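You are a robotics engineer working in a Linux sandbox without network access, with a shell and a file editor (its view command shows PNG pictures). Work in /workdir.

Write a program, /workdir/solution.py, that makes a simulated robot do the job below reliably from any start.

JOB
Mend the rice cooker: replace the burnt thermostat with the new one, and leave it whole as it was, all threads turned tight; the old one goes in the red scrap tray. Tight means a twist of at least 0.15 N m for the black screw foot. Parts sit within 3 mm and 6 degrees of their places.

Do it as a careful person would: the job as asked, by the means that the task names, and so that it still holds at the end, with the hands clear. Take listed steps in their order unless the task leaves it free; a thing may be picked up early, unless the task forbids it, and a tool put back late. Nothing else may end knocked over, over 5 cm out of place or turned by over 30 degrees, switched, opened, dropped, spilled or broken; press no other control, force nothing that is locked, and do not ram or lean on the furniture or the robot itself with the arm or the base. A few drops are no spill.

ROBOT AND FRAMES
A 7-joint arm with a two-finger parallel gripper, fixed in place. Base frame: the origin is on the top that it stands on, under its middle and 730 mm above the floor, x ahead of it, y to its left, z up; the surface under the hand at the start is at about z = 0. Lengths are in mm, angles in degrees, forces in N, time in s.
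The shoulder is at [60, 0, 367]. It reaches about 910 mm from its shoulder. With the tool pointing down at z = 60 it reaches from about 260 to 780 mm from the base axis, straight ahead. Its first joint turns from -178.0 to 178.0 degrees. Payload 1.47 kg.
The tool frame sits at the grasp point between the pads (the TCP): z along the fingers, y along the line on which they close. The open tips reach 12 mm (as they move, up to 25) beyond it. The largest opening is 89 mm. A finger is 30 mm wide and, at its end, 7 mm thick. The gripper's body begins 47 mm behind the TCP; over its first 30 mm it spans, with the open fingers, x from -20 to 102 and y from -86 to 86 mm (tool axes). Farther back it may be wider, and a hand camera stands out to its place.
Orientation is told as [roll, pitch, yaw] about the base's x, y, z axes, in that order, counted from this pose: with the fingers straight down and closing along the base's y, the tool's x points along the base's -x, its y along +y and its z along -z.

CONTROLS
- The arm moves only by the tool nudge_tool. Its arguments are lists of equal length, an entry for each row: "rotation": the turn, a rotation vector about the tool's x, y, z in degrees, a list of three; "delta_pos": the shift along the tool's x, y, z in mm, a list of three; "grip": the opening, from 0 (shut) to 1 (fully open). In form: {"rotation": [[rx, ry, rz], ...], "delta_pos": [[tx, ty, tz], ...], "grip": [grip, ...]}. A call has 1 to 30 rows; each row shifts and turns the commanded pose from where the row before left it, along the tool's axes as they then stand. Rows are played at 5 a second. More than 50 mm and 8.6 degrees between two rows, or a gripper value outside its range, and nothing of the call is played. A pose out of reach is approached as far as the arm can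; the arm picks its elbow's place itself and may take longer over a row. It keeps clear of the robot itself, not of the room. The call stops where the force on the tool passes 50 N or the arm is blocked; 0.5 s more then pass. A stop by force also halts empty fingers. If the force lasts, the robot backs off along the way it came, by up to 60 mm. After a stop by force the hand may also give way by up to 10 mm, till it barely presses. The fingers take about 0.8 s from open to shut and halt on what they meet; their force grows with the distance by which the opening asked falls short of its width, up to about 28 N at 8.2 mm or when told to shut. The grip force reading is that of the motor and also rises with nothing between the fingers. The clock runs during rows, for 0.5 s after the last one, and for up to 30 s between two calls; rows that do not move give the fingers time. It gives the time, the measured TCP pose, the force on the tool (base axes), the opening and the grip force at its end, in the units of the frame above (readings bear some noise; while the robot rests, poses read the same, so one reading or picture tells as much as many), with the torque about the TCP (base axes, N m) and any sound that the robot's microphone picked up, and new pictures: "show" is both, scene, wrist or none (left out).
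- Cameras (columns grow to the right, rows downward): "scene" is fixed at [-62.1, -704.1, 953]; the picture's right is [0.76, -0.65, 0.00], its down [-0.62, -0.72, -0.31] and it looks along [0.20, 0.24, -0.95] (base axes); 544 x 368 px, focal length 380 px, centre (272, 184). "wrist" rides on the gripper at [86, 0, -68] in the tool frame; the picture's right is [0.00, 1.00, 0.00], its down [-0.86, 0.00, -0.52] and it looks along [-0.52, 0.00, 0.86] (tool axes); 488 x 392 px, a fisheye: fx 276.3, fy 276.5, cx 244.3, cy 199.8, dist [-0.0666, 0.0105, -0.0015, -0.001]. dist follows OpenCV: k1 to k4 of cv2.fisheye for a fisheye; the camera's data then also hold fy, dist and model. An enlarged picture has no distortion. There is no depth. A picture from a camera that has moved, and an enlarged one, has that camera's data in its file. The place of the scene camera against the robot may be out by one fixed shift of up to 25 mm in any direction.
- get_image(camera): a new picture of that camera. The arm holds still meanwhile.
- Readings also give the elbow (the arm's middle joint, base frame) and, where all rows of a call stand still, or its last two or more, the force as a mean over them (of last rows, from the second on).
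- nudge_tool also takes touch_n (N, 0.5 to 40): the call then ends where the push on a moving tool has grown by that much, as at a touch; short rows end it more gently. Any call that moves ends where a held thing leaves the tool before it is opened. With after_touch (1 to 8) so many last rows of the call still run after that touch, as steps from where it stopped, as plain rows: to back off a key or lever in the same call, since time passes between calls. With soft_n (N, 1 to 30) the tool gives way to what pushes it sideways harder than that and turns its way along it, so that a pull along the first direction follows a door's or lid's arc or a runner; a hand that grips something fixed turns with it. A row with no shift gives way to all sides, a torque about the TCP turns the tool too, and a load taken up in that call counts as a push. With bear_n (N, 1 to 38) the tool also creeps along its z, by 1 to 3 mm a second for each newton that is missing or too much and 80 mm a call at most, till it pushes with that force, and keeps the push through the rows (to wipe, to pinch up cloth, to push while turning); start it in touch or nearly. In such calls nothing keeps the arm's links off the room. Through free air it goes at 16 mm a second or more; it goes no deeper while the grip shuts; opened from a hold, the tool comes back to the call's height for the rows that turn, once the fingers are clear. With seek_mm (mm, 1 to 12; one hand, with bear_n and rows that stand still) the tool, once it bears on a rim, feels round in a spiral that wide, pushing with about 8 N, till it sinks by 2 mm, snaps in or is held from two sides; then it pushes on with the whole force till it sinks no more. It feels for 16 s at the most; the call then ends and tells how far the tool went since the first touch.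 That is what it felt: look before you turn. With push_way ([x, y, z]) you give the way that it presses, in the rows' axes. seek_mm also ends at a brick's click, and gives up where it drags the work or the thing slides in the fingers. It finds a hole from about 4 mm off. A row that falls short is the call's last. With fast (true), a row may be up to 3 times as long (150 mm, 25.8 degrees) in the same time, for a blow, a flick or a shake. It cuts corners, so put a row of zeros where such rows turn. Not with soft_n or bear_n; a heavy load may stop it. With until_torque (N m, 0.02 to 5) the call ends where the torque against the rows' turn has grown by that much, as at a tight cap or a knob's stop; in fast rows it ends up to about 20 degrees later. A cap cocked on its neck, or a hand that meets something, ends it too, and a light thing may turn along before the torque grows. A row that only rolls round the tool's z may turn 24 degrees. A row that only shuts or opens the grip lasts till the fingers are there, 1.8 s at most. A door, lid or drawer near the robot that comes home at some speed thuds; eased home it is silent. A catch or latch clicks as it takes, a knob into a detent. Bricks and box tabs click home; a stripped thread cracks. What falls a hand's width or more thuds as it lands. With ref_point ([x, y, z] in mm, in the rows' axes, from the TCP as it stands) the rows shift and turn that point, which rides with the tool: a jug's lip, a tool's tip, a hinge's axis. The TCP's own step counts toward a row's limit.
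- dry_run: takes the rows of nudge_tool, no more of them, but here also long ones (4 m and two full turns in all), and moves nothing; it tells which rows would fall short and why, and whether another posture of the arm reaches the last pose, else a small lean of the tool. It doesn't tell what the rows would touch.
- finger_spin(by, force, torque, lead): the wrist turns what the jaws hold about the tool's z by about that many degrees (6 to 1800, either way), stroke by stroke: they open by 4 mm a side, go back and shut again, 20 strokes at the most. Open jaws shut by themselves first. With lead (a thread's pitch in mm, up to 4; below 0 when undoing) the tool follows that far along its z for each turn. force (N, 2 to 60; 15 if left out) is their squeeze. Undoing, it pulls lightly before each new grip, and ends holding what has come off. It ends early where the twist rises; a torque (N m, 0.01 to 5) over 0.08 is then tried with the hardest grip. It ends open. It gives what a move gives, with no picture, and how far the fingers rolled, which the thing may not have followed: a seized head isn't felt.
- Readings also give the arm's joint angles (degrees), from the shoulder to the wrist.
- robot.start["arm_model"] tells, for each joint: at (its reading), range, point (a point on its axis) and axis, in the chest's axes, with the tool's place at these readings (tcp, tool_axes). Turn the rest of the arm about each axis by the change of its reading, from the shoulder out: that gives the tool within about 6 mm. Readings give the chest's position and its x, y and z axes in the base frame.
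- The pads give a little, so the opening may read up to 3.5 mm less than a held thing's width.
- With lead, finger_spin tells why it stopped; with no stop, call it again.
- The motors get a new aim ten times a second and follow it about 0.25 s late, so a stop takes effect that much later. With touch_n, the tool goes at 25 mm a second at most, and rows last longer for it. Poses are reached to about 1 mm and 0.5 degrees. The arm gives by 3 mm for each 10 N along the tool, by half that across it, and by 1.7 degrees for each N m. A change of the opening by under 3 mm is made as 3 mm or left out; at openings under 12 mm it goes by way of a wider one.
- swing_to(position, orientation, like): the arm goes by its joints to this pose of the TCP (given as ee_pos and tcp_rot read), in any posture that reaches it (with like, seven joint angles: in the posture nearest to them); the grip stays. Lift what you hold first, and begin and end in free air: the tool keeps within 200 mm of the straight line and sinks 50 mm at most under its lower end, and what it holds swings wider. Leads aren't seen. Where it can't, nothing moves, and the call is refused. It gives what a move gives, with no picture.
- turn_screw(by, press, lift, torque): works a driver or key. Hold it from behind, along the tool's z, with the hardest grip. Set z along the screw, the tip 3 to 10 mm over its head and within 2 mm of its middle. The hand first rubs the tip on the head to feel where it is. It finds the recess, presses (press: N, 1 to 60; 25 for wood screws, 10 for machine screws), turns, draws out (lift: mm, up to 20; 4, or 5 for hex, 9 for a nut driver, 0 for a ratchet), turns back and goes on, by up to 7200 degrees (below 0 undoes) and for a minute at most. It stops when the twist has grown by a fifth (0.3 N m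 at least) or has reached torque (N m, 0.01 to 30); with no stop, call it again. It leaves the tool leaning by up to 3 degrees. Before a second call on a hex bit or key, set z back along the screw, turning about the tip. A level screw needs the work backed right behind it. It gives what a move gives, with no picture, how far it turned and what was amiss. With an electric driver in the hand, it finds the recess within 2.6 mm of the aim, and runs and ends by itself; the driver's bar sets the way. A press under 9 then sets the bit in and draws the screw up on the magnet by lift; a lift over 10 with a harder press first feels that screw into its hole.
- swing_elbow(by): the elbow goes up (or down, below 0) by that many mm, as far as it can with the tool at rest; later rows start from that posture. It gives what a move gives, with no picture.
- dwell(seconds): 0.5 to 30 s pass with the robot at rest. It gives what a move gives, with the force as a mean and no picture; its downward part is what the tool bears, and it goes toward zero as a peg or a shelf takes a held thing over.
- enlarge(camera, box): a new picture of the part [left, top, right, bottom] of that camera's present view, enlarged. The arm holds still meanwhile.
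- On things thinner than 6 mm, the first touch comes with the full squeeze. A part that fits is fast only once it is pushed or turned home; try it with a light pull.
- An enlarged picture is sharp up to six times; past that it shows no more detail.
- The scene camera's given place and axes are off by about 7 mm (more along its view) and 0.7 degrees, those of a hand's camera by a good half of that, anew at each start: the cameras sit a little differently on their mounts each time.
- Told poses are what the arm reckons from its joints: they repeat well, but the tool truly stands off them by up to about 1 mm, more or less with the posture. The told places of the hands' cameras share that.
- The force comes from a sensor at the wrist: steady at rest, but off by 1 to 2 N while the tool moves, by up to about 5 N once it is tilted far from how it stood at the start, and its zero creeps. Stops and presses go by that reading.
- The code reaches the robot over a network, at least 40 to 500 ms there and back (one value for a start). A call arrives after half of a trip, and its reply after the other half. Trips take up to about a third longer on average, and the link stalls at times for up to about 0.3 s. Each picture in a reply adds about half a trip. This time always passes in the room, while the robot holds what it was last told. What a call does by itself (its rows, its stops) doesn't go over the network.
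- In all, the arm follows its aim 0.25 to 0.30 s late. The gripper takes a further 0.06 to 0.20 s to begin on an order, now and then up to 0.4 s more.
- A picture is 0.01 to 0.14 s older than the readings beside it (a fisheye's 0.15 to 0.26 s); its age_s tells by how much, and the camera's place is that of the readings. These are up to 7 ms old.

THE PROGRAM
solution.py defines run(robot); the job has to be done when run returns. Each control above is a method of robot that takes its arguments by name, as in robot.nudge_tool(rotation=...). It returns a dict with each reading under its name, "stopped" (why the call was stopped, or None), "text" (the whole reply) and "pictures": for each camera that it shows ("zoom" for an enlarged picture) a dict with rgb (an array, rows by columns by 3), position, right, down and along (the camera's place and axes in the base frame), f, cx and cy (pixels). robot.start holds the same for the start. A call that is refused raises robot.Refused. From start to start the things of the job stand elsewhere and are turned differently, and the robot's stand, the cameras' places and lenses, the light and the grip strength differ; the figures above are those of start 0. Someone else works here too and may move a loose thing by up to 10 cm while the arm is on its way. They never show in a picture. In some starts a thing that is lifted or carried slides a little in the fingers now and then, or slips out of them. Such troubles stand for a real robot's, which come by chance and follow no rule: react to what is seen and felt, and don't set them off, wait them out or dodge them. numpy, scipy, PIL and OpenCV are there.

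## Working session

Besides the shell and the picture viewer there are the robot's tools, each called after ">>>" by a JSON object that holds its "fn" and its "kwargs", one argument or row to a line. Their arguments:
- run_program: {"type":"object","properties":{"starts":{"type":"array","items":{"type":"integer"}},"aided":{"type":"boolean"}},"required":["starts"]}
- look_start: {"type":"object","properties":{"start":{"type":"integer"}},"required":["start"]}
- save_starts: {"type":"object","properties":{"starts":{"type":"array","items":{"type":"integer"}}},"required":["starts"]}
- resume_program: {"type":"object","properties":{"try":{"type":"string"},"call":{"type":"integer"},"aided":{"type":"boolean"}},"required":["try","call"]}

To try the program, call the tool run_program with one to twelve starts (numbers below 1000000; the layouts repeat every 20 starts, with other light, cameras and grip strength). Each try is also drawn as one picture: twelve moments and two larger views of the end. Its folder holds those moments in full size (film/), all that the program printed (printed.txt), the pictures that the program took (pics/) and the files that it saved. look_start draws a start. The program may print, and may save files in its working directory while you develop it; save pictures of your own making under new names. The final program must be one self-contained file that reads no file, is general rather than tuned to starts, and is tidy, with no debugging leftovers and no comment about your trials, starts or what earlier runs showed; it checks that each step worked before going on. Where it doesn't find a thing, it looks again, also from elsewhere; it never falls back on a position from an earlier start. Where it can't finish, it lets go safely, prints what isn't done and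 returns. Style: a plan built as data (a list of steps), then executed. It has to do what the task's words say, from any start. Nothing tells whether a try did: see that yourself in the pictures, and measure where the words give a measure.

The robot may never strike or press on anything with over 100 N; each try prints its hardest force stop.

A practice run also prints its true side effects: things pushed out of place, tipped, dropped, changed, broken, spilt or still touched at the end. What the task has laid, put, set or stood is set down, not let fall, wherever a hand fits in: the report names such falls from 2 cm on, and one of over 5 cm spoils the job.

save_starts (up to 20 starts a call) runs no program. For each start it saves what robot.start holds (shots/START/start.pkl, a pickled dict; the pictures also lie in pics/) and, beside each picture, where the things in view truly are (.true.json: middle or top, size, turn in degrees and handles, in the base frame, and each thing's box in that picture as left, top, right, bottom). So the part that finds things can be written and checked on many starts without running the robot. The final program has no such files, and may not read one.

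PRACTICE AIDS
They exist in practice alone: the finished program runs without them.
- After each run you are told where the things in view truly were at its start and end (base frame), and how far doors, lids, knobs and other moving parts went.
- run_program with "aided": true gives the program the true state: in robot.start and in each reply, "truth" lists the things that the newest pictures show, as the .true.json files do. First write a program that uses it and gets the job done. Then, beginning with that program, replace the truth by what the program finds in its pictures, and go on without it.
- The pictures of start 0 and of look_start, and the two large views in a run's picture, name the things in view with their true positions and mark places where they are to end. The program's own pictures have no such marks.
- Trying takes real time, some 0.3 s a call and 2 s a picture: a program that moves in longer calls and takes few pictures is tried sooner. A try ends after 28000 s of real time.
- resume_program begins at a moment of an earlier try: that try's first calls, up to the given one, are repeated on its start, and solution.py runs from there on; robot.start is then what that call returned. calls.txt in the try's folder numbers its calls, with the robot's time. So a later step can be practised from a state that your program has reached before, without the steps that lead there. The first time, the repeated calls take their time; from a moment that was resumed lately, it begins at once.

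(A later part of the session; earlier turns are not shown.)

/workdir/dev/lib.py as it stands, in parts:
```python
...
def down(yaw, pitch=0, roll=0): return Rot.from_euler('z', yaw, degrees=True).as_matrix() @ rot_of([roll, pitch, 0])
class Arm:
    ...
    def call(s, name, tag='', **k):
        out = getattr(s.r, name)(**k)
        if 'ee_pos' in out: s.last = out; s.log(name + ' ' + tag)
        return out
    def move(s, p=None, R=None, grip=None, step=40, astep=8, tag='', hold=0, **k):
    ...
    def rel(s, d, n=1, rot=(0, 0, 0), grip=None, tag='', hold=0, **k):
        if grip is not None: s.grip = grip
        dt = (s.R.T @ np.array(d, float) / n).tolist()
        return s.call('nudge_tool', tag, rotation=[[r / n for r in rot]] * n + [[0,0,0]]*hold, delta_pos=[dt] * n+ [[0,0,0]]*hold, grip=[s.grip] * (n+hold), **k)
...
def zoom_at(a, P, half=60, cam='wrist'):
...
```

```bash
cd /workdir; grep -v -e "capacitor" -e transformer -e header -e "joints allow" -e tray runs/004_start0/printed.txt | cut -c1-260 | head -70
```

```text
nudge_tool  t 2.0 p [200.5, -399.3, 300.0] r [-0.1, 0.1, 0.0] F [0.6, 0.5, 0.2] T [-0.07, 0.07, 0.01] w 88.7 gf 0.1 stop None
nudge_tool  t 3.5 p [277.6, -380.1, 190.3] r [0.1, 0.1, 0.0] F [0.1, -0.1, -0.1] T [0.0, 0.01, 0.02] w 44.5 gf 0.0 stop None
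nudge_tool  t 5.0 p [277.0, -380.0, 139.3] r [0.2, 0.0, 0.0] F [0.3, 0.4, -0.3] T [-0.06, 0.05, 0.01] w 44.5 gf 0.0 stop None
nudge_tool  t 7.0 p [276.7, -380.2, 139.2] r [0.1, 0.0, 0.0] F [-0.1, 0.5, -0.1] T [-0.09, -0.03, 0.06] w 27.9 gf 25.5 stop None
      | mean force: [0.11, 0.17, -0.06]
finger_spin  t 80.4 p [277.9, -380.4, 142.2] r [-0.1, 0.3, -49.6] F [0.0, -0.2, 0.0] T [0.03, 0.0, 0.01] w 42.0 gf 0.2 stop None
      | mean force: [0.03, -0.15, 0.01]
      | fingers rolled: -1031.0
      | strokes: 7
      T {'name': 'new thermostat', 'centre': [179.0, -780.0, 14.0], 'size': [40.0, 40.0, 27.0], 'yaw': -49.0, 'tilt': 0, 'foot_top_z': [0.0, 27.0]}
      T {'name': 'cream base shell', 'centre': [217.0, -380.0, 107.0], 'size': [174.0, 174.0, 37.0], 'yaw': -90.0, 'tilt': 0, 'foot_top_z': [89.0, 126.0]}
      T {'name': 'black screw foot', 'centre': [277.0, -380.0, 124.0], 'size': [28.0, 28.0, 19.0], 'yaw': -138.0, 'tilt': 0, 'foot_top_z': [115.0, 134.0]}
      T {'name': 'black screw foot', 'centre': [187.0, -432.0, 121.0], 'size': [28.0, 28.0, 19.0], 'yaw': -90.0, 'tilt': 0, 'foot_top_z': [112.0, 131.0]}
      T {'name': 'black screw foot', 'centre': [187.0, -328.0, 121.0], 'size': [28.0, 28.0, 19.0], 'yaw': -90.0, 'tilt': 0, 'foot_top_z': [112.0, 131.0]}
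      T {'name': 'rice cooker leaflet', 'centre': [501.0, -554.0, 133.0], 'size': [420.0, 193.0, 265.0], 'yaw': -95.0, 'tilt': 0, 'foot_top_z': [0.0, 265.0]}
      T {'name': 'finned heat sink', 'centre': [365.0, -34.0, 28.0], 'size': [40.0, 15.0, 36.0], 'yaw': -90.0, 'tilt': 0, 'foot_top_z': [10.0, 46.0]}
finger_spin  t 154.6 p [278.2, -380.2, 144.5] r [-0.9, 0.5, -39.5] F [0.0, 0.3, -0.1] T [-0.05, 0.01, 0.01] w 42.0 gf 0.0 stop None
      | mean force: [0.0, 0.29, -0.08]
      | fingers rolled: -910.0
      | strokes: 6
nudge_tool  t 156.4 p [278.0, -380.3, 174.5] r [-1.0, 0.5, -39.4] F [0.4, -0.2, 0.2] T [0.01, 0.05, 0.0] w 0.0 gf 22.5 stop stopped in row 6: the held thing left the tool; the commanded pose is now the measured one
      | stopped in row 6: the held thing left the tool; the commanded pose is now the measured one
      T {'name': 'new thermostat', 'centre': [179.0, -780.0, 14.0], 'size': [40.0, 40.0, 27.0], 'yaw': -49.0, 'tilt': 0, 'foot_top_z': [0.0, 27.0]}
      T {'name': 'cream base shell', 'centre': [217.0, -380.0, 107.0], 'size': [174.0, 174.0, 37.0], 'yaw': -90.0, 'tilt': 0, 'foot_top_z': [89.0, 126.0]}
      T {'name': 'black screw foot', 'centre': [277.0, -380.0, 127.0], 'size': [28.0, 28.0, 19.0], 'yaw': 53.0, 'tilt': 0, 'foot_top_z': [117.0, 136.0]}
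      T {'name': 'black screw foot', 'centre': [187.0, -432.0, 121.0], 'size': [28.0, 28.0, 19.0], 'yaw': -90.0, 'tilt': 0, 'foot_top_z': [112.0, 131.0]}
      T {'name': 'black screw foot', 'centre': [187.0, -328.0, 121.0], 'size': [28.0, 28.0, 19.0], 'yaw': -90.0, 'tilt': 0, 'foot_top_z': [112.0, 131.0]}
      T {'name': 'rice cooker leaflet', 'centre': [501.0, -554.0, 133.0], 'size': [420.0, 193.0, 265.0], 'yaw': -95.0, 'tilt': 0, 'foot_top_z': [0.0, 265.0]}
      T {'name': 'finned heat sink', 'centre': [365.0, -34.0, 28.0], 'size': [40.0, 15.0, 36.0], 'yaw': -90.0, 'tilt': 0, 'foot_top_z': [10.0, 46.0]}
nudge_tool  t 157.5 p [276.6, -379.7, 199.5] r [-1.0, 0.4, -39.4] F [-0.3, 0.3, -0.4] T [-0.06, -0.05, 0.01] w 0.0 gf 22.4 stop None
nudge_tool  t 159.3 p [210.7, -432.2, 200.1] r [-0.6, 0.5, -24.9] F [-0.2, 0.4, -0.2] T [-0.07, -0.04, 0.01] w 0.0 gf 22.3 stop None
      | out of reach, approached as far as the arm can: row 3 (row 3: joint 7 at its end (1 is at the shoulder); short by 28.0 mm and 5.0 degrees)
nudge_tool  t 160.2 p [210.5, -432.8, 199.0] r [-0.6, 0.4, -24.8] F [0.0, 0.3, 0.1] T [-0.05, -0.01, 0.01] w 0.0 gf 23.0 stop None
      | out of reach, approached as far as the arm can: row 1 (row 1: joint 7 at its end (1 is at the shoulder); short by 34.0 mm and 0.0 degrees)
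nudge_tool  t 163.3 p [207.4, -433.1, 174.5] r [-0.6, 0.6, -25.8] F [0.1, 0.2, 0.0] T [-0.03, 0.01, 0.01] w 0.0 gf 22.9 stop None
nudge_tool  t 165.3 p [207.5, -433.0, 174.5] r [-0.6, 0.6, -25.8] F [0.1, 0.2, 0.1] T [-0.04, 0.01, 0.01] w 44.5 gf 0.1 stop None
      | mean force: [0.1, 0.25, 0.08]
nudge_tool  t 166.2 p [205.7, -433.6, 174.9] r [-0.5, 0.6, -25.8] F [-0.1, 0.4, 0.0] T [-0.05, -0.03, 0.02] w 44.5 gf 0.0 stop None
      | out of reach, approached as far as the arm can: row 1 (row 1: joint 7 at its end (1 is at the shoulder); short by 33.0 mm and 0.0 degrees)
nudge_tool  t 167.1 p [205.2, -434.3, 174.8] r [-0.4, 0.8, -25.8] F [-0.3, 0.2, 0.0] T [-0.05, -0.05, 0.01] w 44.5 gf 0.2 stop None
      | out of reach, approached as far as the arm can: row 1 (row 1: joint 7 at its end (1 is at the shoulder); short by 6.0 mm and 6.0 degrees)
nudge_tool  t 168.0 p [205.2, -434.2, 174.8] r [-0.4, 0.8, -25.8] F [-0.2, 0.3, 0.1] T [-0.04, -0.04, 0.01] w 44.5 gf 0.0 stop None
      | out of reach, approached as far as the arm can: row 1 (row 1: joint 7 at its end (1 is at the shoulder); short by 10.0 mm and 6.0 degrees)
nudge_tool  t 170.0 p [205.2, -434.2, 174.8] r [-0.4, 0.8, -25.8] F [-0.3, 0.2, -0.1] T [-0.04, -0.06, 0.01] w 17.3 gf 0.0 stop None
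      | mean force: [-0.23, 0.21, 0.04]
finger_spin  t 172.5 p [205.3, -434.2, 174.7] r [-0.4, 0.8, -25.8] F [-0.3, 0.3, 0.0] T [-0.06, -0.04, 0.01] w 0.0 gf 20.2 stop the jaws are shut, and hold nothing
      | mean force: [-0.23, 0.21, 0.03]
      | fingers rolled: 0.0
      | strokes: 0
      | stopped: the jaws are shut, and hold nothing
      T {'name': 'new thermostat', 'centre': [179.0, -780.0, 14.0], 'size': [40.0, 40.0, 27.0], 'yaw': -49.0, 'tilt': 0, 'foot_top_z': [0.0, 27.0]}
      T {'name': 'cream base shell', 'centre': [217.0, -380.0, 107.0], 'size': [174.0, 174.0, 37.0], 'yaw': -90.0, 'tilt': 0, 'foot_top_z': [89.0, 126.0]}
      T {'name': 'metal bridge', 'centre': [217.0, -380.0, 103.0], 'size': [92.0, 18.0, 9.0], 'yaw': -90.0, 'tilt': 0, 'foot_top_z': [99.0, 108.0]}
      T {'name': 'black screw foot', 'centre': [277.0, -380.0, 127.0], 'size': [28.0, 28.0, 19.0], 'yaw': 53.0, 'tilt': 0, 'foot_top_z': [117.0, 136.0]}
      T {'name': 'black screw foot', 'centre': [187.0, -432.0, 121.0], 'size': [28.0, 28.0, 19.0], 'yaw': -90.0, 'tilt': 0, 'foot_top_z': [112.0, 131.0]}
      T {'name': 'black screw foot', 'centre': [187.0, -328.0, 121.0], 'size': [28.0, 28.0, 19.0], 'yaw': -90.0, 'tilt': 0, 'foot_top_z': [112.0, 131.0]}
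      T {'name': 'rice cooker leaflet', 'centre': [501.0, -554.0, 133.0], 'size': [420.0, 193.0, 265.0], 'yaw': -95.0, 'tilt': 0, 'foot_top_z': [0.0, 265.0]}
nudge_tool  t 174.6 p [205.2, -433.9, 205.3] r [-0.5, 0.7, -25.8] F [0.0, 0.3, 0.0] T [-0.05, -0.01, 0.01] w 0.0 gf 20.6 stop None
      T {'name': 'new thermostat', 'centre': [179.0, -780.0, 14.0], 'size': [40.0, 40.0, 27.0], 'yaw': -49.0, 'tilt': 0, 'foot_top_z': [0.0, 27.0]}
      T {'name': 'cream base shell', 'centre': [217.0, -380.0, 107.0], 'size': [174.0, 174.0, 37.0], 'yaw': -90.0, 'tilt': 0, 'foot_top_z': [89.0, 126.0]}
      T {'name': 'metal bridge', 'centre': [217.0, -380.0, 103.0], 'size': [92.0, 18.0, 9.0], 'yaw': -90.0, 'tilt': 0, 'foot_top_z': [99.0, 108.0]}
      T {'name': 'black screw foot', 'centre': [277.0, -380.0, 127.0], 'size': [28.0, 28.0, 19.0], 'yaw': 53.0, 'tilt': 0, 'foot_top_z': [117.0, 136.0]}
      T {'name': 'black screw foot', 'centre': [187.0, -432.0, 121.0], 'size': [28.0, 28.0, 19.0], 'yaw': -90.0, 'tilt': 0, 'foot_top_z': [112.0, 131.0]}
      T {'name': 'black screw foot', 'centre': [187.0, -328.0, 121.0], 'size': [28.0, 28.0, 19.0], 'yaw': -90.0, 'tilt': 0, 'foot_top_z': [112.0, 131.0]}
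      T {'name': 'rice cooker leaflet', 'centre': [501.0, -554.0, 133.0], 'size': [420.0, 193.0, 265.0], 'yaw': -95.0, 'tilt': 0, 'foot_top_z': [0.0, 265.0]}
nudge_tool  t 175.7 p [196.7, -433.1, 201.1] r [-0.4, 0.7, -26.3] F [-0.3, 0.3, -0.2] T [-0.05, -0.07, 0.01] w 0.0 gf 20.3 stop None
      | out of reach, approached as far as the arm can: row 1 (row 1: joint 7 at its end (1 is at the shoulder); short by 9.0 mm and 0.0 degrees)
nudge_tool  t 176.6 p [196.7, -433.2, 201.2] r [-0.4, 0.8, -26.3] F [-0.3, 0.3, -0.1] T [-0.04, -0.06, 0.01] w 0.0 gf 20.7 stop None
      | out of reach, approached as far as the arm can: row 1 (row 1: joint 7 at its end (1 is at the shoulder); short by 37.0 mm and 5.0 degrees)
nudge_tool  t 177.4 p [196.2, -433.4, 200.3] r [-0.4, 0.8, -26.3] F [-0.1, 0.2, 0.1] T [-0.02, -0.03, 0.01] w 0.0 gf 20.1 stop None
```

```bash
cd /workdir; ls -la --time-style=full-iso runs/004_start0 solution.py; cat > dev/e1.py <<'EOF'
def run(robot):
    a = Arm(robot)
    f=np.array([277,-380.])
    a.move([200,-400,300], down(60))
    o=a.move([*f,190], down(120), grip=44/88.7)
    print({k:v for k,v in o.items() if k not in('text','pictures','truth')})
    for k in range(3): a.move([*f,190], down(120),tag='fine')
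    for k in range(6): a.rel([0.2,0,0],tag='small')
    for k in range(6): a.rel([-0.2,0,0],tag='small')
    for k in range(4): a.rel([0,0.3,0.3],tag='small')
    a.move([*f,140], down(120), step=15)
    a.move([*f,140], down(120), step=15)
    def spin(deg,dz,grip,**k):
        n=math.ceil(abs(deg)/24)
        return a.call('nudge_tool','spin',rotation=[[0,0,deg/n]]*n,delta_pos=[[0,0,-dz/n]]*n,grip=[grip]*n,**k)
    spin(160-a.last['joint angles'][6],0,0.45)
    for i in range(16):
        a.rel([0,0,0],grip=0.2)
        spin(-320,320/360,0.2)
        print(a.last['joint angles'])
        o=a.rel([0,0,2],n=2,hold=2,tag='pull')
        if o['ft_force'][2]>-2: break
        a.rel([0,0,-2],n=1)
        a.rel([0,0,0],grip=0.45)
        spin(320,0,0.45)
    a.rel([0,0,25],n=5)
    for t in zoom_at(a,[*f,135],70)['truth']:
        if 'foot' in t['name']: print(t)
EOF
cat dev/lib.py dev/e1.py > solution.py
```

```text
-rw-r--r-- 1 agent agent 4201 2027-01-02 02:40:58.076560870 +0000 solution.py

runs/004_start0:
total 1392
drwxr-xr-x 4 agent agent    4096 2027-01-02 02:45:37.676572663 +0000 .
drwxr-xr-x 5 agent agent    4096 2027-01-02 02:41:11.684561444 +0000 ..
-rw-r--r-- 1 agent agent     924 1970-01-01 00:00:00.000000000 +0000 calls.txt
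drwxr-xr-x 2 agent agent    4096 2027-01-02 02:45:37.668572662 +0000 film
-rw-r--r-- 1 agent agent 1369429 1970-01-01 00:00:00.000000000 +0000 film.png
drwxr-xr-x 2 agent agent    4096 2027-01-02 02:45:15.350004416 +0000 pics
-rw-r--r-- 1 agent agent   23813 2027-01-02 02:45:27.148572219 +0000 printed.txt
-rw-r--r-- 1 agent agent    4201 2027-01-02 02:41:11.689165696 +0000 solution.py
```

>>> {"fn": "run_program", "kwargs": {
  "starts": [0],
  "aided": true
}}

```text
start 0: the program ran to its end; ended at 105 s after 65 calls; force stops 0; side effects: cooker foot is still touched; picture: runs/005_start0/film.png
truly, at the start (base frame, mm): new thermostat middle [179.0, -780.0, 14.0], turned -49.0 degrees; cream base shell middle [217.0, -380.0, 107.0], turned -90.0 degrees; black screw foot middle [277.0, -380.0, 121.0], turned -90.0 degrees; black screw foot middle [187.0, -432.0, 121.0], turned -90.0 degrees; black screw foot middle [187.0, -328.0, 121.0], turned -90.0 degrees; scrap tray top [276.0, -610.0, 4.0], turned 1.0 degrees
truly, at the end (base frame, mm): new thermostat middle [179.0, -780.0, 14.0], turned -49.0 degrees; cream base shell middle [217.0, -380.0, 107.0], turned -90.0 degrees; metal bridge middle [217.0, -380.0, 103.0], turned -90.0 degrees; black screw foot middle [276.0, -380.0, 155.0], turned -23.0 degrees; black screw foot middle [187.0, -432.0, 121.0], turned -90.0 degrees; black screw foot middle [187.0, -328.0, 121.0], turned -90.0 degrees; scrap tray top [276.0, -610.0, 4.0], turned 1.0 degrees; red scrap tray middle [276.0, -610.0, 13.0], turned 1.0 degrees; rice cooker leaflet middle [501.0, -554.0, 133.0], turned -95.0 degrees; green round capacitor middle [201.0, -102.0, 25.0], turned 90.0 degrees; large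 yellow transformer middle [363.0, -102.0, 27.0], turned 90.0 degrees; large brown capacitor middle [255.0, -34.0, 32.0], turned 0.0 degrees; small teal transformer middle [201.0, -34.0, 22.0], turned -90.0 degrees
0.0, -360.0]
nudge_tool spin t 89.7 p [277.4, -379.7, 148.0] r [0.2, 0.0, -75.4] F [2.4, 0.0, -2.7] T [0.03, 0.04, 0.02] w 27.9 gf 24.5 stop None
      | joints allow a turn about the tool's z of: [340.0, -50.0]
[-98.4, 15.3, 37.3, 135.2, -16.4, 33.6, -152.9]
nudge_tool pull t 91.1 p [277.4, -379.7, 148.0] r [0.2, 0.0, -75.4] F [3.1, -0.3, -4.7] T [0.01, 0.01, 0.02] w 27.9 gf 24.4 stop None
      | mean force: [3.13, -0.41, -4.73]
      | joints allow a turn about the tool's z of: [340.0, -50.0]
nudge_tool  t 92.0 p [277.4, -379.7, 148.0] r [0.2, 0.1, -75.4] F [2.5, 0.7, -2.1] T [0.03, 0.03, 0.03] w 27.9 gf 25.8 stop None
      | joints allow a turn about the tool's z of: [340.0, -50.0]
nudge_tool  t 93.1 p [276.8, -380.5, 148.2] r [0.2, 0.0, -75.9] F [-0.1, 0.1, 0.2] T [-0.02, -0.01, 0.01] w 40.1 gf 0.0 stop None
      | mean force: [0.61, 0.34, -0.41]
      | joints allow a turn about the tool's z of: [340.0, -50.0]
nudge_tool spin t 96.6 p [277.0, -380.5, 148.3] r [0.2, -0.2, -35.8] F [-0.1, 0.4, 0.2] T [-0.07, -0.02, 0.01] w 40.1 gf 0.0 stop None
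      | joints allow a turn about the tool's z of: [20.0, -360.0]
nudge_tool  t 97.8 p [277.5, -380.3, 148.3] r [0.3, -0.2, -35.7] F [1.3, 2.0, 0.6] T [-0.02, -0.05, -0.02] w 27.6 gf 24.2 stop None
      | mean force: [0.65, 1.31, 0.52]
      | joints allow a turn about the tool's z of: [20.0, -360.0]
nudge_tool spin t 101.3 p [277.3, -380.5, 149.7] r [0.3, -0.1, -75.7] F [0.7, 0.7, -0.4] T [-0.03, -0.03, 0.0] w 27.6 gf 24.3 stop None
      | joints allow a turn about the tool's z of: [340.0, -50.0]
[-99.2, 15.2, 38.0, 135.1, -16.3, 33.7, -152.8]
nudge_tool pull t 102.8 p [277.2, -380.2, 151.3] r [0.3, -0.1, -75.8] F [0.0, 0.4, -0.3] T [-0.06, -0.01, 0.01] w 27.6 gf 24.6 stop None
      | mean force: [0.08, 0.32, -0.32]
      | joints allow a turn about the tool's z of: [340.0, -50.0]
nudge_tool  t 104.5 p [276.8, -380.3, 177.4] r [0.3, -0.1, -75.8] F [0.0, 0.2, -0.2] T [-0.03, -0.01, 0.01] w 27.6 gf 24.8 stop None
      | joints allow a turn about the tool's z of: [340.0, -50.0]
{'name': 'black screw foot', 'centre': [276.0, -380.0, 155.0], 'size': [28.0, 28.0, 19.0], 'yaw': -23.0, 'tilt': 0, 'foot_top_z': [146.0, 165.0]}
{'name': 'black screw foot', 'centre': [187.0, -432.0, 121.0], 'size': [28.0, 28.0, 19.0], 'yaw': -90.0, 'tilt': 0, 'foot_top_z': [112.0, 131.0]}
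{'name': 'black screw foot', 'centre': [187.0, -328.0, 121.0], 'size': [28.0, 28.0, 19.0], 'yaw': -90.0, 'tilt': 0, 'foot_top_z': [112.0, 131.0]}
```

```bash
cd /workdir; grep -v -e "joints allow" runs/005_start0/printed.txt | cut -c1-400
```

```text
nudge_tool  t 2.2 p [200.1, -399.2, 299.6] r [0.2, 0.1, 60.1] F [0.0, 0.3, 0.3] T [-0.05, -0.01, 0.0] w 88.7 gf 0.0 stop None
nudge_tool  t 4.5 p [277.7, -380.5, 190.6] r [-0.1, 0.0, 120.3] F [-0.1, 0.3, 0.1] T [-0.05, -0.02, 0.01] w 44.5 gf 0.1 stop None
nudge_tool fine t 5.4 p [276.7, -380.0, 190.7] r [-0.1, 0.0, 119.7] F [0.3, 0.0, -0.3] T [0.0, 0.03, 0.02] w 44.5 gf 0.1 stop None
nudge_tool fine t 6.2 p [276.8, -380.0, 189.5] r [-0.1, 0.0, 119.7] F [0.1, 0.2, -0.1] T [-0.02, 0.01, 0.01] w 44.5 gf 0.2 stop None
nudge_tool fine t 7.1 p [276.8, -380.0, 189.6] r [-0.1, 0.0, 120.2] F [0.0, 0.1, -0.2] T [-0.02, 0.0, 0.01] w 44.5 gf 0.2 stop None
nudge_tool small t 8.0 p [277.6, -380.7, 189.6] r [-0.1, 0.0, 120.2] F [0.1, 0.3, -0.2] T [-0.06, 0.01, 0.01] w 44.5 gf 0.0 stop None
nudge_tool small t 8.9 p [277.5, -380.7, 189.6] r [-0.1, 0.0, 120.2] F [0.1, 0.3, -0.2] T [-0.06, 0.02, 0.01] w 44.5 gf 0.1 stop None
nudge_tool small t 9.7 p [277.5, -380.7, 189.6] r [-0.1, 0.0, 120.2] F [0.1, 0.2, -0.3] T [-0.04, 0.01, 0.01] w 44.5 gf 0.1 stop None
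nudge_tool small t 10.6 p [278.0, -379.9, 189.4] r [-0.1, 0.0, 120.2] F [0.2, 0.4, -0.2] T [-0.06, 0.03, 0.01] w 44.5 gf 0.1 stop None
nudge_tool small t 11.5 p [278.1, -379.8, 189.5] r [-0.1, 0.0, 120.2] F [0.1, 0.2, -0.2] T [-0.04, 0.02, 0.01] w 44.5 gf 0.0 stop None
nudge_tool small t 12.4 p [278.1, -379.8, 189.5] r [-0.1, 0.0, 120.2] F [0.2, 0.2, -0.1] T [-0.04, 0.02, 0.01] w 44.5 gf 0.1 stop None
nudge_tool small t 13.2 p [278.1, -379.8, 189.5] r [-0.1, 0.0, 120.2] F [0.1, 0.2, -0.1] T [-0.04, 0.02, 0.01] w 44.5 gf 0.2 stop None
nudge_tool small t 14.1 p [278.1, -379.9, 189.5] r [-0.1, 0.0, 120.2] F [0.2, 0.2, -0.2] T [-0.04, 0.03, 0.01] w 44.5 gf 0.0 stop None
nudge_tool small t 15.0 p [278.1, -379.8, 189.5] r [-0.1, 0.0, 120.2] F [0.1, 0.2, -0.1] T [-0.04, 0.02, 0.01] w 44.5 gf 0.0 stop None
nudge_tool small t 15.8 p [277.3, -380.6, 189.4] r [-0.1, 0.0, 120.2] F [0.1, 0.4, -0.1] T [-0.06, 0.02, 0.0] w 44.5 gf 0.0 stop None
nudge_tool small t 16.7 p [277.4, -380.5, 189.4] r [-0.1, 0.0, 120.2] F [0.1, 0.3, -0.1] T [-0.05, 0.01, 0.01] w 44.5 gf 0.1 stop None
nudge_tool small t 17.6 p [277.4, -380.5, 189.4] r [-0.1, 0.0, 120.2] F [0.1, 0.4, 0.0] T [-0.06, 0.02, 0.01] w 44.5 gf 0.0 stop None
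nudge_tool small t 18.5 p [276.5, -380.0, 190.7] r [-0.1, 0.0, 120.2] F [0.1, 0.3, -0.2] T [-0.05, 0.02, 0.01] w 44.5 gf 0.0 stop None
nudge_tool small t 19.3 p [276.9, -379.6, 190.5] r [-0.1, 0.0, 120.1] F [-0.2, 0.3, 0.1] T [-0.05, -0.04, 0.01] w 44.5 gf 0.0 stop None
nudge_tool small t 20.2 p [277.5, -379.0, 190.3] r [-0.1, 0.0, 120.2] F [0.0, 0.2, -0.2] T [-0.04, 0.0, 0.01] w 44.5 gf 0.0 stop None
nudge_tool small t 21.1 p [277.2, -378.9, 191.2] r [-0.1, 0.0, 120.2] F [0.0, 0.3, 0.0] T [-0.06, 0.01, 0.01] w 44.5 gf 0.1 stop None
nudge_tool  t 22.6 p [277.1, -379.6, 139.7] r [0.4, 0.0, 120.1] F [-0.4, 0.3, -0.1] T [-0.04, -0.05, 0.01] w 44.5 gf 0.1 stop None
nudge_tool  t 23.4 p [276.9, -379.7, 139.7] r [-0.1, -0.1, 120.1] F [0.0, -0.1, 0.1] T [0.02, -0.01, 0.01] w 44.5 gf 0.0 stop None
nudge_tool spin t 25.5 p [277.6, -381.0, 140.3] r [0.2, -0.1, -36.0] F [0.2, 0.0, 0.2] T [0.0, 0.02, 0.02] w 40.5 gf 0.1 stop None
nudge_tool  t 26.8 p [276.8, -379.8, 140.2] r [0.2, 0.1, -35.9] F [-1.1, 2.5, 1.1] T [-0.01, 0.1, -0.06] w 27.6 gf 26.2 stop None
      | mean force: [-0.42, 1.45, 0.66]
nudge_tool spin t 30.2 p [277.4, -379.9, 141.0] r [0.1, 0.1, -75.6] F [1.4, 2.0, 0.6] T [0.0, -0.03, 0.01] w 26.8 gf 23.7 stop None
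[-100.9, 17.4, 39.5, 134.9, -20.1, 33.3, -150.1]
nudge_tool pull t 31.7 p [277.4, -379.9, 141.1] r [0.2, 0.2, -75.6] F [3.1, 0.1, -4.6] T [-0.01, -0.03, 0.02] w 26.8 gf 23.6 stop None
      | mean force: [3.16, -0.03, -4.77]
nudge_tool  t 32.6 p [277.4, -379.9, 141.1] r [0.2, 0.2, -75.6] F [1.8, 2.5, 0.7] T [0.01, -0.01, 0.03] w 26.8 gf 23.8 stop None
nudge_tool  t 33.9 p [277.0, -380.6, 140.9] r [0.1, 0.2, -75.6] F [0.0, 0.1, 0.2] T [-0.02, 0.0, 0.01] w 39.5 gf 0.1 stop None
      | mean force: [0.41, 0.59, 0.17]
nudge_tool spin t 37.3 p [276.1, -380.7, 141.4] r [0.2, -0.2, -36.0] F [0.1, -0.2, 0.1] T [0.02, 0.01, 0.02] w 39.5 gf 0.0 stop None
nudge_tool  t 38.6 p [277.0, -380.0, 141.4] r [0.3, -0.1, -35.8] F [0.3, -0.3, 0.3] T [0.02, 0.04, -0.01] w 26.8 gf 23.8 stop None
      | mean force: [0.24, -0.21, 0.17]
nudge_tool spin t 42.2 p [277.5, -379.7, 142.6] r [0.2, 0.0, -75.3] F [1.8, 1.5, 0.0] T [-0.01, -0.02, 0.0] w 26.8 gf 23.5 stop None
[-101.6, 17.2, 40.3, 135.0, -20.0, 33.3, -150.5]
nudge_tool pull t 43.6 p [277.5, -379.7, 142.6] r [0.2, 0.1, -75.3] F [2.8, -0.5, -5.2] T [-0.03, -0.17, 0.03] w 26.8 gf 23.6 stop None
      | mean force: [2.95, -0.64, -5.02]
nudge_tool  t 44.5 p [277.5, -379.7, 142.6] r [0.3, 0.1, -75.4] F [2.3, 0.5, -2.8] T [0.02, -0.13, 0.01] w 26.8 gf 24.2 stop None
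nudge_tool  t 45.8 p [276.8, -380.3, 142.4] r [0.4, 0.1, -75.9] F [-0.1, 0.1, 0.0] T [-0.01, -0.01, 0.01] w 40.1 gf 0.1 stop None
      | mean force: [0.44, 0.45, -0.39]
nudge_tool spin t 49.4 p [276.6, -379.8, 142.9] r [0.2, -0.3, -35.8] F [0.5, 0.6, 0.4] T [-0.11, 0.08, 0.01] w 40.1 gf 0.0 stop None
nudge_tool  t 50.7 p [277.2, -380.1, 143.0] r [0.2, -0.3, -35.6] F [0.7, 0.5, 0.6] T [-0.06, 0.03, 0.03] w 27.6 gf 23.1 stop None
      | mean force: [0.54, 0.46, 0.48]
nudge_tool spin t 54.2 p [277.5, -380.0, 144.0] r [0.2, 0.2, -75.3] F [1.8, 2.1, 0.7] T [-0.04, -0.02, 0.0] w 27.2 gf 23.4 stop None
[-101.5, 16.9, 40.2, 134.9, -19.4, 33.7, -150.9]
nudge_tool pull t 55.6 p [277.4, -380.0, 144.0] r [0.3, 0.2, -75.3] F [3.1, -0.3, -4.7] T [-0.03, -0.1, 0.03] w 27.2 gf 23.4 stop None
      | mean force: [3.08, -0.18, -4.7]
nudge_tool  t 56.5 p [277.4, -380.0, 144.0] r [0.3, 0.2, -75.3] F [1.7, 2.1, 0.7] T [0.0, -0.09, 0.03] w 27.2 gf 24.0 stop None
nudge_tool  t 57.8 p [276.8, -380.7, 144.0] r [0.3, 0.2, -75.8] F [0.0, 0.4, -0.2] T [-0.05, 0.0, 0.01] w 39.5 gf 0.1 stop None
      | mean force: [0.48, 0.76, 0.02]
nudge_tool spin t 61.2 p [277.3, -380.1, 144.1] r [0.1, -0.3, -35.9] F [-0.3, 0.2, -0.2] T [-0.04, -0.05, 0.0] w 39.5 gf 0.2 stop None
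nudge_tool  t 62.5 p [276.9, -379.9, 144.0] r [0.1, -0.3, -35.8] F [-0.2, 0.3, 0.1] T [-0.02, -0.04, 0.0] w 27.9 gf 26.5 stop None
      | mean force: [-0.21, 0.23, 0.07]
nudge_tool spin t 66.0 p [277.3, -379.7, 145.1] r [0.2, 0.1, -75.4] F [2.0, 1.0, -0.1] T [0.01, -0.03, 0.0] w 27.6 gf 26.2 stop None
[-99.2, 16.1, 38.0, 135.1, -17.7, 33.4, -151.9]
nudge_tool pull t 67.5 p [277.3, -379.8, 145.1] r [0.3, 0.1, -75.4] F [3.3, -0.9, -4.5] T [-0.02, -0.1, 0.04] w 27.6 gf 26.4 stop None
      | mean force: [3.37, -1.03, -4.62]
nudge_tool  t 68.3 p [277.3, -379.8, 145.1] r [0.4, 0.1, -75.4] F [2.0, 1.2, -0.1] T [0.02, -0.14, 0.04] w 27.6 gf 26.1 stop None
nudge_tool  t 69.6 p [276.7, -380.7, 146.1] r [0.4, 0.0, -75.5] F [-0.1, 0.0, -0.4] T [-0.01, -0.02, 0.01] w 39.5 gf 0.1 stop None
      | mean force: [0.56, 0.43, -0.95]
nudge_tool spin t 73.2 p [277.1, -380.6, 145.1] r [0.1, -0.3, -35.7] F [0.3, 0.3, 0.0] T [-0.06, 0.03, 0.01] w 39.5 gf 0.1 stop None
nudge_tool  t 74.5 p [277.1, -379.8, 146.1] r [0.2, -0.3, -35.9] F [0.9, 1.6, 0.4] T [0.03, 0.0, 0.01] w 27.9 gf 25.7 stop None
      | mean force: [0.5, 0.88, 0.17]
nudge_tool spin t 78.0 p [277.7, -379.8, 147.3] r [0.2, 0.0, -75.3] F [1.5, 1.9, 0.6] T [-0.02, -0.07, 0.03] w 27.9 gf 25.5 stop None
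[-100.0, 15.9, 38.8, 135.0, -17.7, 33.7, -152.1]
nudge_tool pull t 79.5 p [277.6, -379.8, 147.3] r [0.2, 0.0, -75.4] F [3.0, -0.2, -3.6] T [-0.06, -0.02, 0.03] w 27.9 gf 25.3 stop None
      | mean force: [2.94, -0.2, -3.57]
nudge_tool  t 80.4 p [277.7, -379.8, 147.3] r [0.2, 0.1, -75.4] F [1.7, 2.0, 0.6] T [0.01, -0.04, 0.03] w 27.9 gf 25.5 stop None
nudge_tool  t 81.4 p [277.0, -380.7, 146.9] r [0.2, 0.1, -75.4] F [-0.1, 0.4, 0.1] T [-0.08, -0.02, 0.02] w 40.1 gf 0.1 stop None
      | mean force: [0.37, 0.82, 0.2]
nudge_tool spin t 84.9 p [277.0, -380.1, 147.0] r [0.2, -0.3, -35.9] F [0.2, 0.2, -0.3] T [-0.04, 0.02, 0.01] w 40.1 gf 0.1 stop None
nudge_tool  t 86.2 p [277.1, -379.9, 147.1] r [0.2, -0.3, -35.8] F [0.5, 0.7, 0.0] T [-0.01, 0.01, 0.0] w 27.9 gf 25.1 stop None
      | mean force: [0.34, 0.47, -0.09]
nudge_tool spin t 89.7 p [277.4, -379.7, 148.0] r [0.2, 0.0, -75.4] F [2.4, 0.0, -2.7] T [0.03, 0.04, 0.02] w 27.9 gf 24.5 stop None
[-98.4, 15.3, 37.3, 135.2, -16.4, 33.6, -152.9]
nudge_tool pull t 91.1 p [277.4, -379.7, 148.0] r [0.2, 0.0, -75.4] F [3.1, -0.3, -4.7] T [0.01, 0.01, 0.02] w 27.9 gf 24.4 stop None
      | mean force: [3.13, -0.41, -4.73]
nudge_tool  t 92.0 p [277.4, -379.7, 148.0] r [0.2, 0.1, -75.4] F [2.5, 0.7, -2.1] T [0.03, 0.03, 0.03] w 27.9 gf 25.8 stop None
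nudge_tool  t 93.1 p [276.8, -380.5, 148.2] r [0.2, 0.0, -75.9] F [-0.1, 0.1, 0.2] T [-0.02, -0.01, 0.01] w 40.1 gf 0.0 stop None
      | mean force: [0.61, 0.34, -0.41]
nudge_tool spin t 96.6 p [277.0, -380.5, 148.3] r [0.2, -0.2, -35.8] F [-0.1, 0.4, 0.2] T [-0.07, -0.02, 0.01] w 40.1 gf 0.0 stop None
nudge_tool  t 97.8 p [277.5, -380.3, 148.3] r [0.3, -0.2, -35.7] F [1.3, 2.0, 0.6] T [-0.02, -0.05, -0.02] w 27.6 gf 24.2 stop None
      | mean force: [0.65, 1.31, 0.52]
nudge_tool spin t 101.3 p [277.3, -380.5, 149.7] r [0.3, -0.1, -75.7] F [0.7, 0.7, -0.4] T [-0.03, -0.03, 0.0] w 27.6 gf 24.3 stop None
[-99.2, 15.2, 38.0, 135.1, -16.3, 33.7, -152.8]
nudge_tool pull t 102.8 p [277.2, -380.2, 151.3] r [0.3, -0.1, -75.8] F [0.0, 0.4, -0.3] T [-0.06, -0.01, 0.01] w 27.6 gf 24.6 stop None
      | mean force: [0.08, 0.32, -0.32]
nudge_tool  t 104.5 p [276.8, -380.3, 177.4] r [0.3, -0.1, -75.8] F [0.0, 0.2, -0.2] T [-0.03, -0.01, 0.01] w 27.6 gf 24.8 stop None
{'name': 'black screw foot', 'centre': [276.0, -380.0, 155.0], 'size': [28.0, 28.0, 19.0], 'yaw': -23.0, 'tilt': 0, 'foot_top_z': [146.0, 165.0]}
{'name': 'black screw foot', 'centre': [187.0, -432.0, 121.0], 'size': [28.0, 28.0, 19.0], 'yaw': -90.0, 'tilt': 0, 'foot_top_z': [112.0, 131.0]}
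{'name': 'black screw foot', 'centre': [187.0, -328.0, 121.0], 'size': [28.0, 28.0, 19.0], 'yaw': -90.0, 'tilt': 0, 'foot_top_z': [112.0, 131.0]}
```

```bash
cd /workdir; cat >> dev/lib.py <<'EOF'
def azim(p): return math.degrees(math.atan2(p[1], p[0]-60))
def cur_yaw(a):
    y = a.last['tcp_rot'][2]; want = 180 + azim(a.p) - a.last['joint angles'][6]
    return y + 360*round((want-y)/360)
def goto(a, p, yaw=None, grip=None, step=45, pitch=0, **k):
    p=np.array(p,float); y0=cur_yaw(a)
    if yaw is None: yaw=y0
    yaw = yaw + 360*round((180+azim(p)-yaw)/360)
    if grip is not None: a.grip=grip
    p0=a.p; n=max(1,math.ceil(np.linalg.norm(p-p0)/step),math.ceil(abs(yaw-y0)/8))
    R=a.R; rows=[]; E=Rot.from_matrix(down(y0).T@R).as_rotvec(); E1=Rot.from_matrix(down(0).T@down(0,pitch)).as_rotvec()
    for i in range(1,n+1):
        Ri=down(y0+(yaw-y0)*i/n)@Rot.from_rotvec(E+(E1-E)*i/n).as_matrix()
        rows.append((Rot.from_matrix(R.T@Ri).as_rotvec(degrees=True).tolist(),(R.T@(p-p0)/n).tolist())); R=Ri
    for i in range(0,n,30):
        c=rows[i:i+30]
        o=a.call('nudge_tool','goto',rotation=[x for x,y in c],delta_pos=[y for x,y in c],grip=[a.grip]*len(c),**k)
        if o['stopped']: break
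    return o
def spin(a,deg,dz,grip,per=24,**k):
    n=math.ceil(abs(deg)/per); a.grip=grip
    return a.call('nudge_tool','spin',rotation=[[0,0,deg/n]]*n,delta_pos=[[0,0,-dz/n]]*n,grip=[grip]*n,**k)
def tr(o,*names):
    for t in o.get('truth',[]):
        if any(n in t['name'] for n in names): print('      T',t)
EOF
cat > dev/e1.py <<'EOF'
def run(robot):
    a = Arm(robot); a.grip=0.2
    feet=[np.array([277,-380.]),np.array([187,-432.]),np.array([187,-328.])]
    parks=[(150,-540),(150,-600),(90,-570)]
    for i,(f,pk) in enumerate(zip(feet,parks)):
        if i:
            goto(a,[*f,200],0,grip=0.45)
            goto(a,[*f,140],step=20); goto(a,[*f,140])
            for k in range(12):
                d=165-a.last['joint angles'][6]
                try: spin(a,d,0,0.45,per=36,fast=True)
                except robot.Refused as e:
                    print('refused',e); spin(a,d,0,0.45)
                a.rel([0,0,0],grip=0.2)
                spin(a,-330,330/360,0.2)
                if k>5:
                    o=a.rel([0,0,2],n=1,hold=2,tag='pull')
                    if o['ft_force'][2]>-2: break
                    a.rel([0,0,-2],n=1)
                a.rel([0,0,0],grip=0.45)
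            a.rel([0,0,25],n=2)
        goto(a,[*f,200])
        tr(zoom_at(a,a.p+[0,0,-20],60),'foot')
        goto(a,[*pk,200],0)
        goto(a,[*pk,40])
        a.rel([0,0,-20],n=12,touch_n=3)
        a.rel([0,0,0],grip=0.5)
        goto(a,[*pk,200])
    C=np.array([217,-380.])
    goto(a,[*C,220],30,grip=0.7)
    tr(zoom_at(a,[*C,110],130),'foot','shell')
    goto(a,[*C,138],step=20)
    a.rel([0,0,0],grip=0.2)
    a.rel([0,0,20],n=10)
    goto(a,[*C,230])
    tr(robot.get_image(camera='wrist'),'foot','shell','bridge','spring','therm')
    pk=(0,-400)
    goto(a,[*pk,230],-10)
    goto(a,[*pk,65])
    a.rel([0,0,-25],n=12,touch_n=3)
    a.rel([0,0,0],grip=0.7)
    goto(a,[*pk,220])
    goto(a,[*C,220],0,grip=1)
    tr(zoom_at(a,[*C,90],130),'foot','shell','bridge','spring','therm')
    goto(a,[*C+[50,0],170],0,grip=1)
    tr(zoom_at(a,[*C,90],130),'bridge','spring','therm')
    goto(a,[*C+[0,0],170],90,grip=1)
    tr(zoom_at(a,[*C,90],130),'bridge','spring','therm')
    goto(a,[*C+[-40,0],150],0,grip=1,pitch=-15)
    tr(zoom_at(a,[*C,90],90),'bridge','spring','therm')
EOF
cat dev/lib.py dev/e1.py > solution.py
```

```text
(no output)
```

>>> {"fn": "resume_program", "kwargs": {
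  "try": "005_start0",
  "call": 64,
  "aided": true
}}

```text
start 0: the program ran to its end; ended at 330 s after 122 calls; force stops 0; side effects: none; picture: runs/006_start0/film.png
truly, at the start (base frame, mm): new thermostat middle [179.0, -780.0, 14.0], turned -49.0 degrees; cream base shell middle [217.0, -380.0, 107.0], turned -90.0 degrees; black screw foot middle [277.0, -380.0, 121.0], turned -90.0 degrees; black screw foot middle [187.0, -432.0, 121.0], turned -90.0 degrees; black screw foot middle [187.0, -328.0, 121.0], turned -90.0 degrees; scrap tray top [276.0, -610.0, 4.0], turned 1.0 degrees
truly, at the end (base frame, mm): new thermostat middle [179.0, -780.0, 14.0], turned -49.0 degrees; coil spring middle [217.0, -380.0, 92.0], turned -90.0 degrees; cream base shell middle [0.0, -399.0, 19.0], turned -130.0 degrees; metal bridge middle [217.0, -380.0, 103.0], turned -90.0 degrees; black screw foot middle [149.0, -540.0, 10.0], turned 54.0 degrees; black screw foot middle [151.0, -600.0, 10.0], turned 134.0 degrees; black screw foot middle [90.0, -570.0, 10.0], turned 143.0 degrees; burnt thermostat middle [217.0, -380.0, 78.0], turned -90.0 degrees; scrap tray top [276.0, -610.0, 4.0], turned 1.0 degrees; red scrap tray middle [276.0, -610.0, 13.0], turned 1.0 degrees; green round capacitor middle [201.0, -102.0, 25.0], turned 90.0 degrees; short white header middle [147.0, -102.0, 18.0], turned -90.0 degrees; black round capacitor middle [309.0, -102.0, 22.0], turned -90.0 degrees; large yellow transformer middle [363.0, -102.0, 27.0], turned 90.0 degrees; rice cooker leaflet middle [501.0, -554.0, 133.0], turned -95.0 degrees; black round capacitor middle [147.0, -34.0, 22.0], turned 0.0 degrees
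t', 'centre': [217.0, -380.0, 78.0], 'size': [40.0, 40.0, 27.0], 'yaw': -90.0, 'tilt': 0, 'foot_top_z': [64.0, 91.0]}
nudge_tool goto t 323.4 p [266.5, -381.0, 170.2] r [-0.1, -0.1, 0.3] F [0.3, -0.2, 0.1] T [0.02, 0.03, 0.01] w 88.7 gf 0.1 stop None
      | joints allow a turn about the tool's z of: [100.0, -290.0]
      T {'name': 'new thermostat', 'centre': [179.0, -780.0, 14.0], 'size': [40.0, 40.0, 27.0], 'yaw': -49.0, 'tilt': 0, 'foot_top_z': [0.0, 27.0]}
      T {'name': 'coil spring', 'centre': [217.0, -380.0, 92.0], 'size': [25.0, 25.0, 12.0], 'yaw': -90.0, 'tilt': 0, 'foot_top_z': [86.0, 98.0]}
      T {'name': 'metal bridge', 'centre': [217.0, -380.0, 103.0], 'size': [92.0, 18.0, 9.0], 'yaw': -90.0, 'tilt': 0, 'foot_top_z': [99.0, 108.0]}
      T {'name': 'burnt thermostat', 'centre': [217.0, -380.0, 78.0], 'size': [40.0, 40.0, 27.0], 'yaw': -90.0, 'tilt': 0, 'foot_top_z': [64.0, 91.0]}
nudge_tool goto t 326.7 p [217.5, -380.2, 170.6] r [-0.1, 0.0, 89.8] F [0.0, 0.4, 0.0] T [-0.08, 0.01, 0.0] w 88.7 gf 0.0 stop None
      | joints allow a turn about the tool's z of: [190.0, -190.0]
      T {'name': 'new thermostat', 'centre': [179.0, -780.0, 14.0], 'size': [40.0, 40.0, 27.0], 'yaw': -49.0, 'tilt': 0, 'foot_top_z': [0.0, 27.0]}
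      T {'name': 'coil spring', 'centre': [217.0, -380.0, 92.0], 'size': [25.0, 25.0, 12.0], 'yaw': -90.0, 'tilt': 0, 'foot_top_z': [86.0, 98.0]}
      T {'name': 'metal bridge', 'centre': [217.0, -380.0, 103.0], 'size': [92.0, 18.0, 9.0], 'yaw': -90.0, 'tilt': 0, 'foot_top_z': [99.0, 108.0]}
      T {'name': 'burnt thermostat', 'centre': [217.0, -380.0, 78.0], 'size': [40.0, 40.0, 27.0], 'yaw': -90.0, 'tilt': 0, 'foot_top_z': [64.0, 91.0]}
nudge_tool goto t 330.0 p [176.2, -379.7, 149.9] r [0.1, -14.9, -0.4] F [-0.3, 0.1, -0.3] T [-0.02, -0.05, 0.01] w 88.7 gf 0.0 stop None
      | joints allow a turn about the tool's z of: [120.0, -250.0]
      T {'name': 'new thermostat', 'centre': [179.0, -780.0, 14.0], 'size': [40.0, 40.0, 27.0], 'yaw': -49.0, 'tilt': 0, 'foot_top_z': [0.0, 27.0]}
      T {'name': 'coil spring', 'centre': [217.0, -380.0, 92.0], 'size': [25.0, 25.0, 12.0], 'yaw': -90.0, 'tilt': 0, 'foot_top_z': [86.0, 98.0]}
      T {'name': 'metal bridge', 'centre': [217.0, -380.0, 103.0], 'size': [92.0, 18.0, 9.0], 'yaw': -90.0, 'tilt': 0, 'foot_top_z': [99.0, 108.0]}
      T {'name': 'burnt thermostat', 'centre': [217.0, -380.0, 78.0], 'size': [40.0, 40.0, 27.0], 'yaw': -90.0, 'tilt': 0, 'foot_top_z': [64.0, 91.0]}
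```

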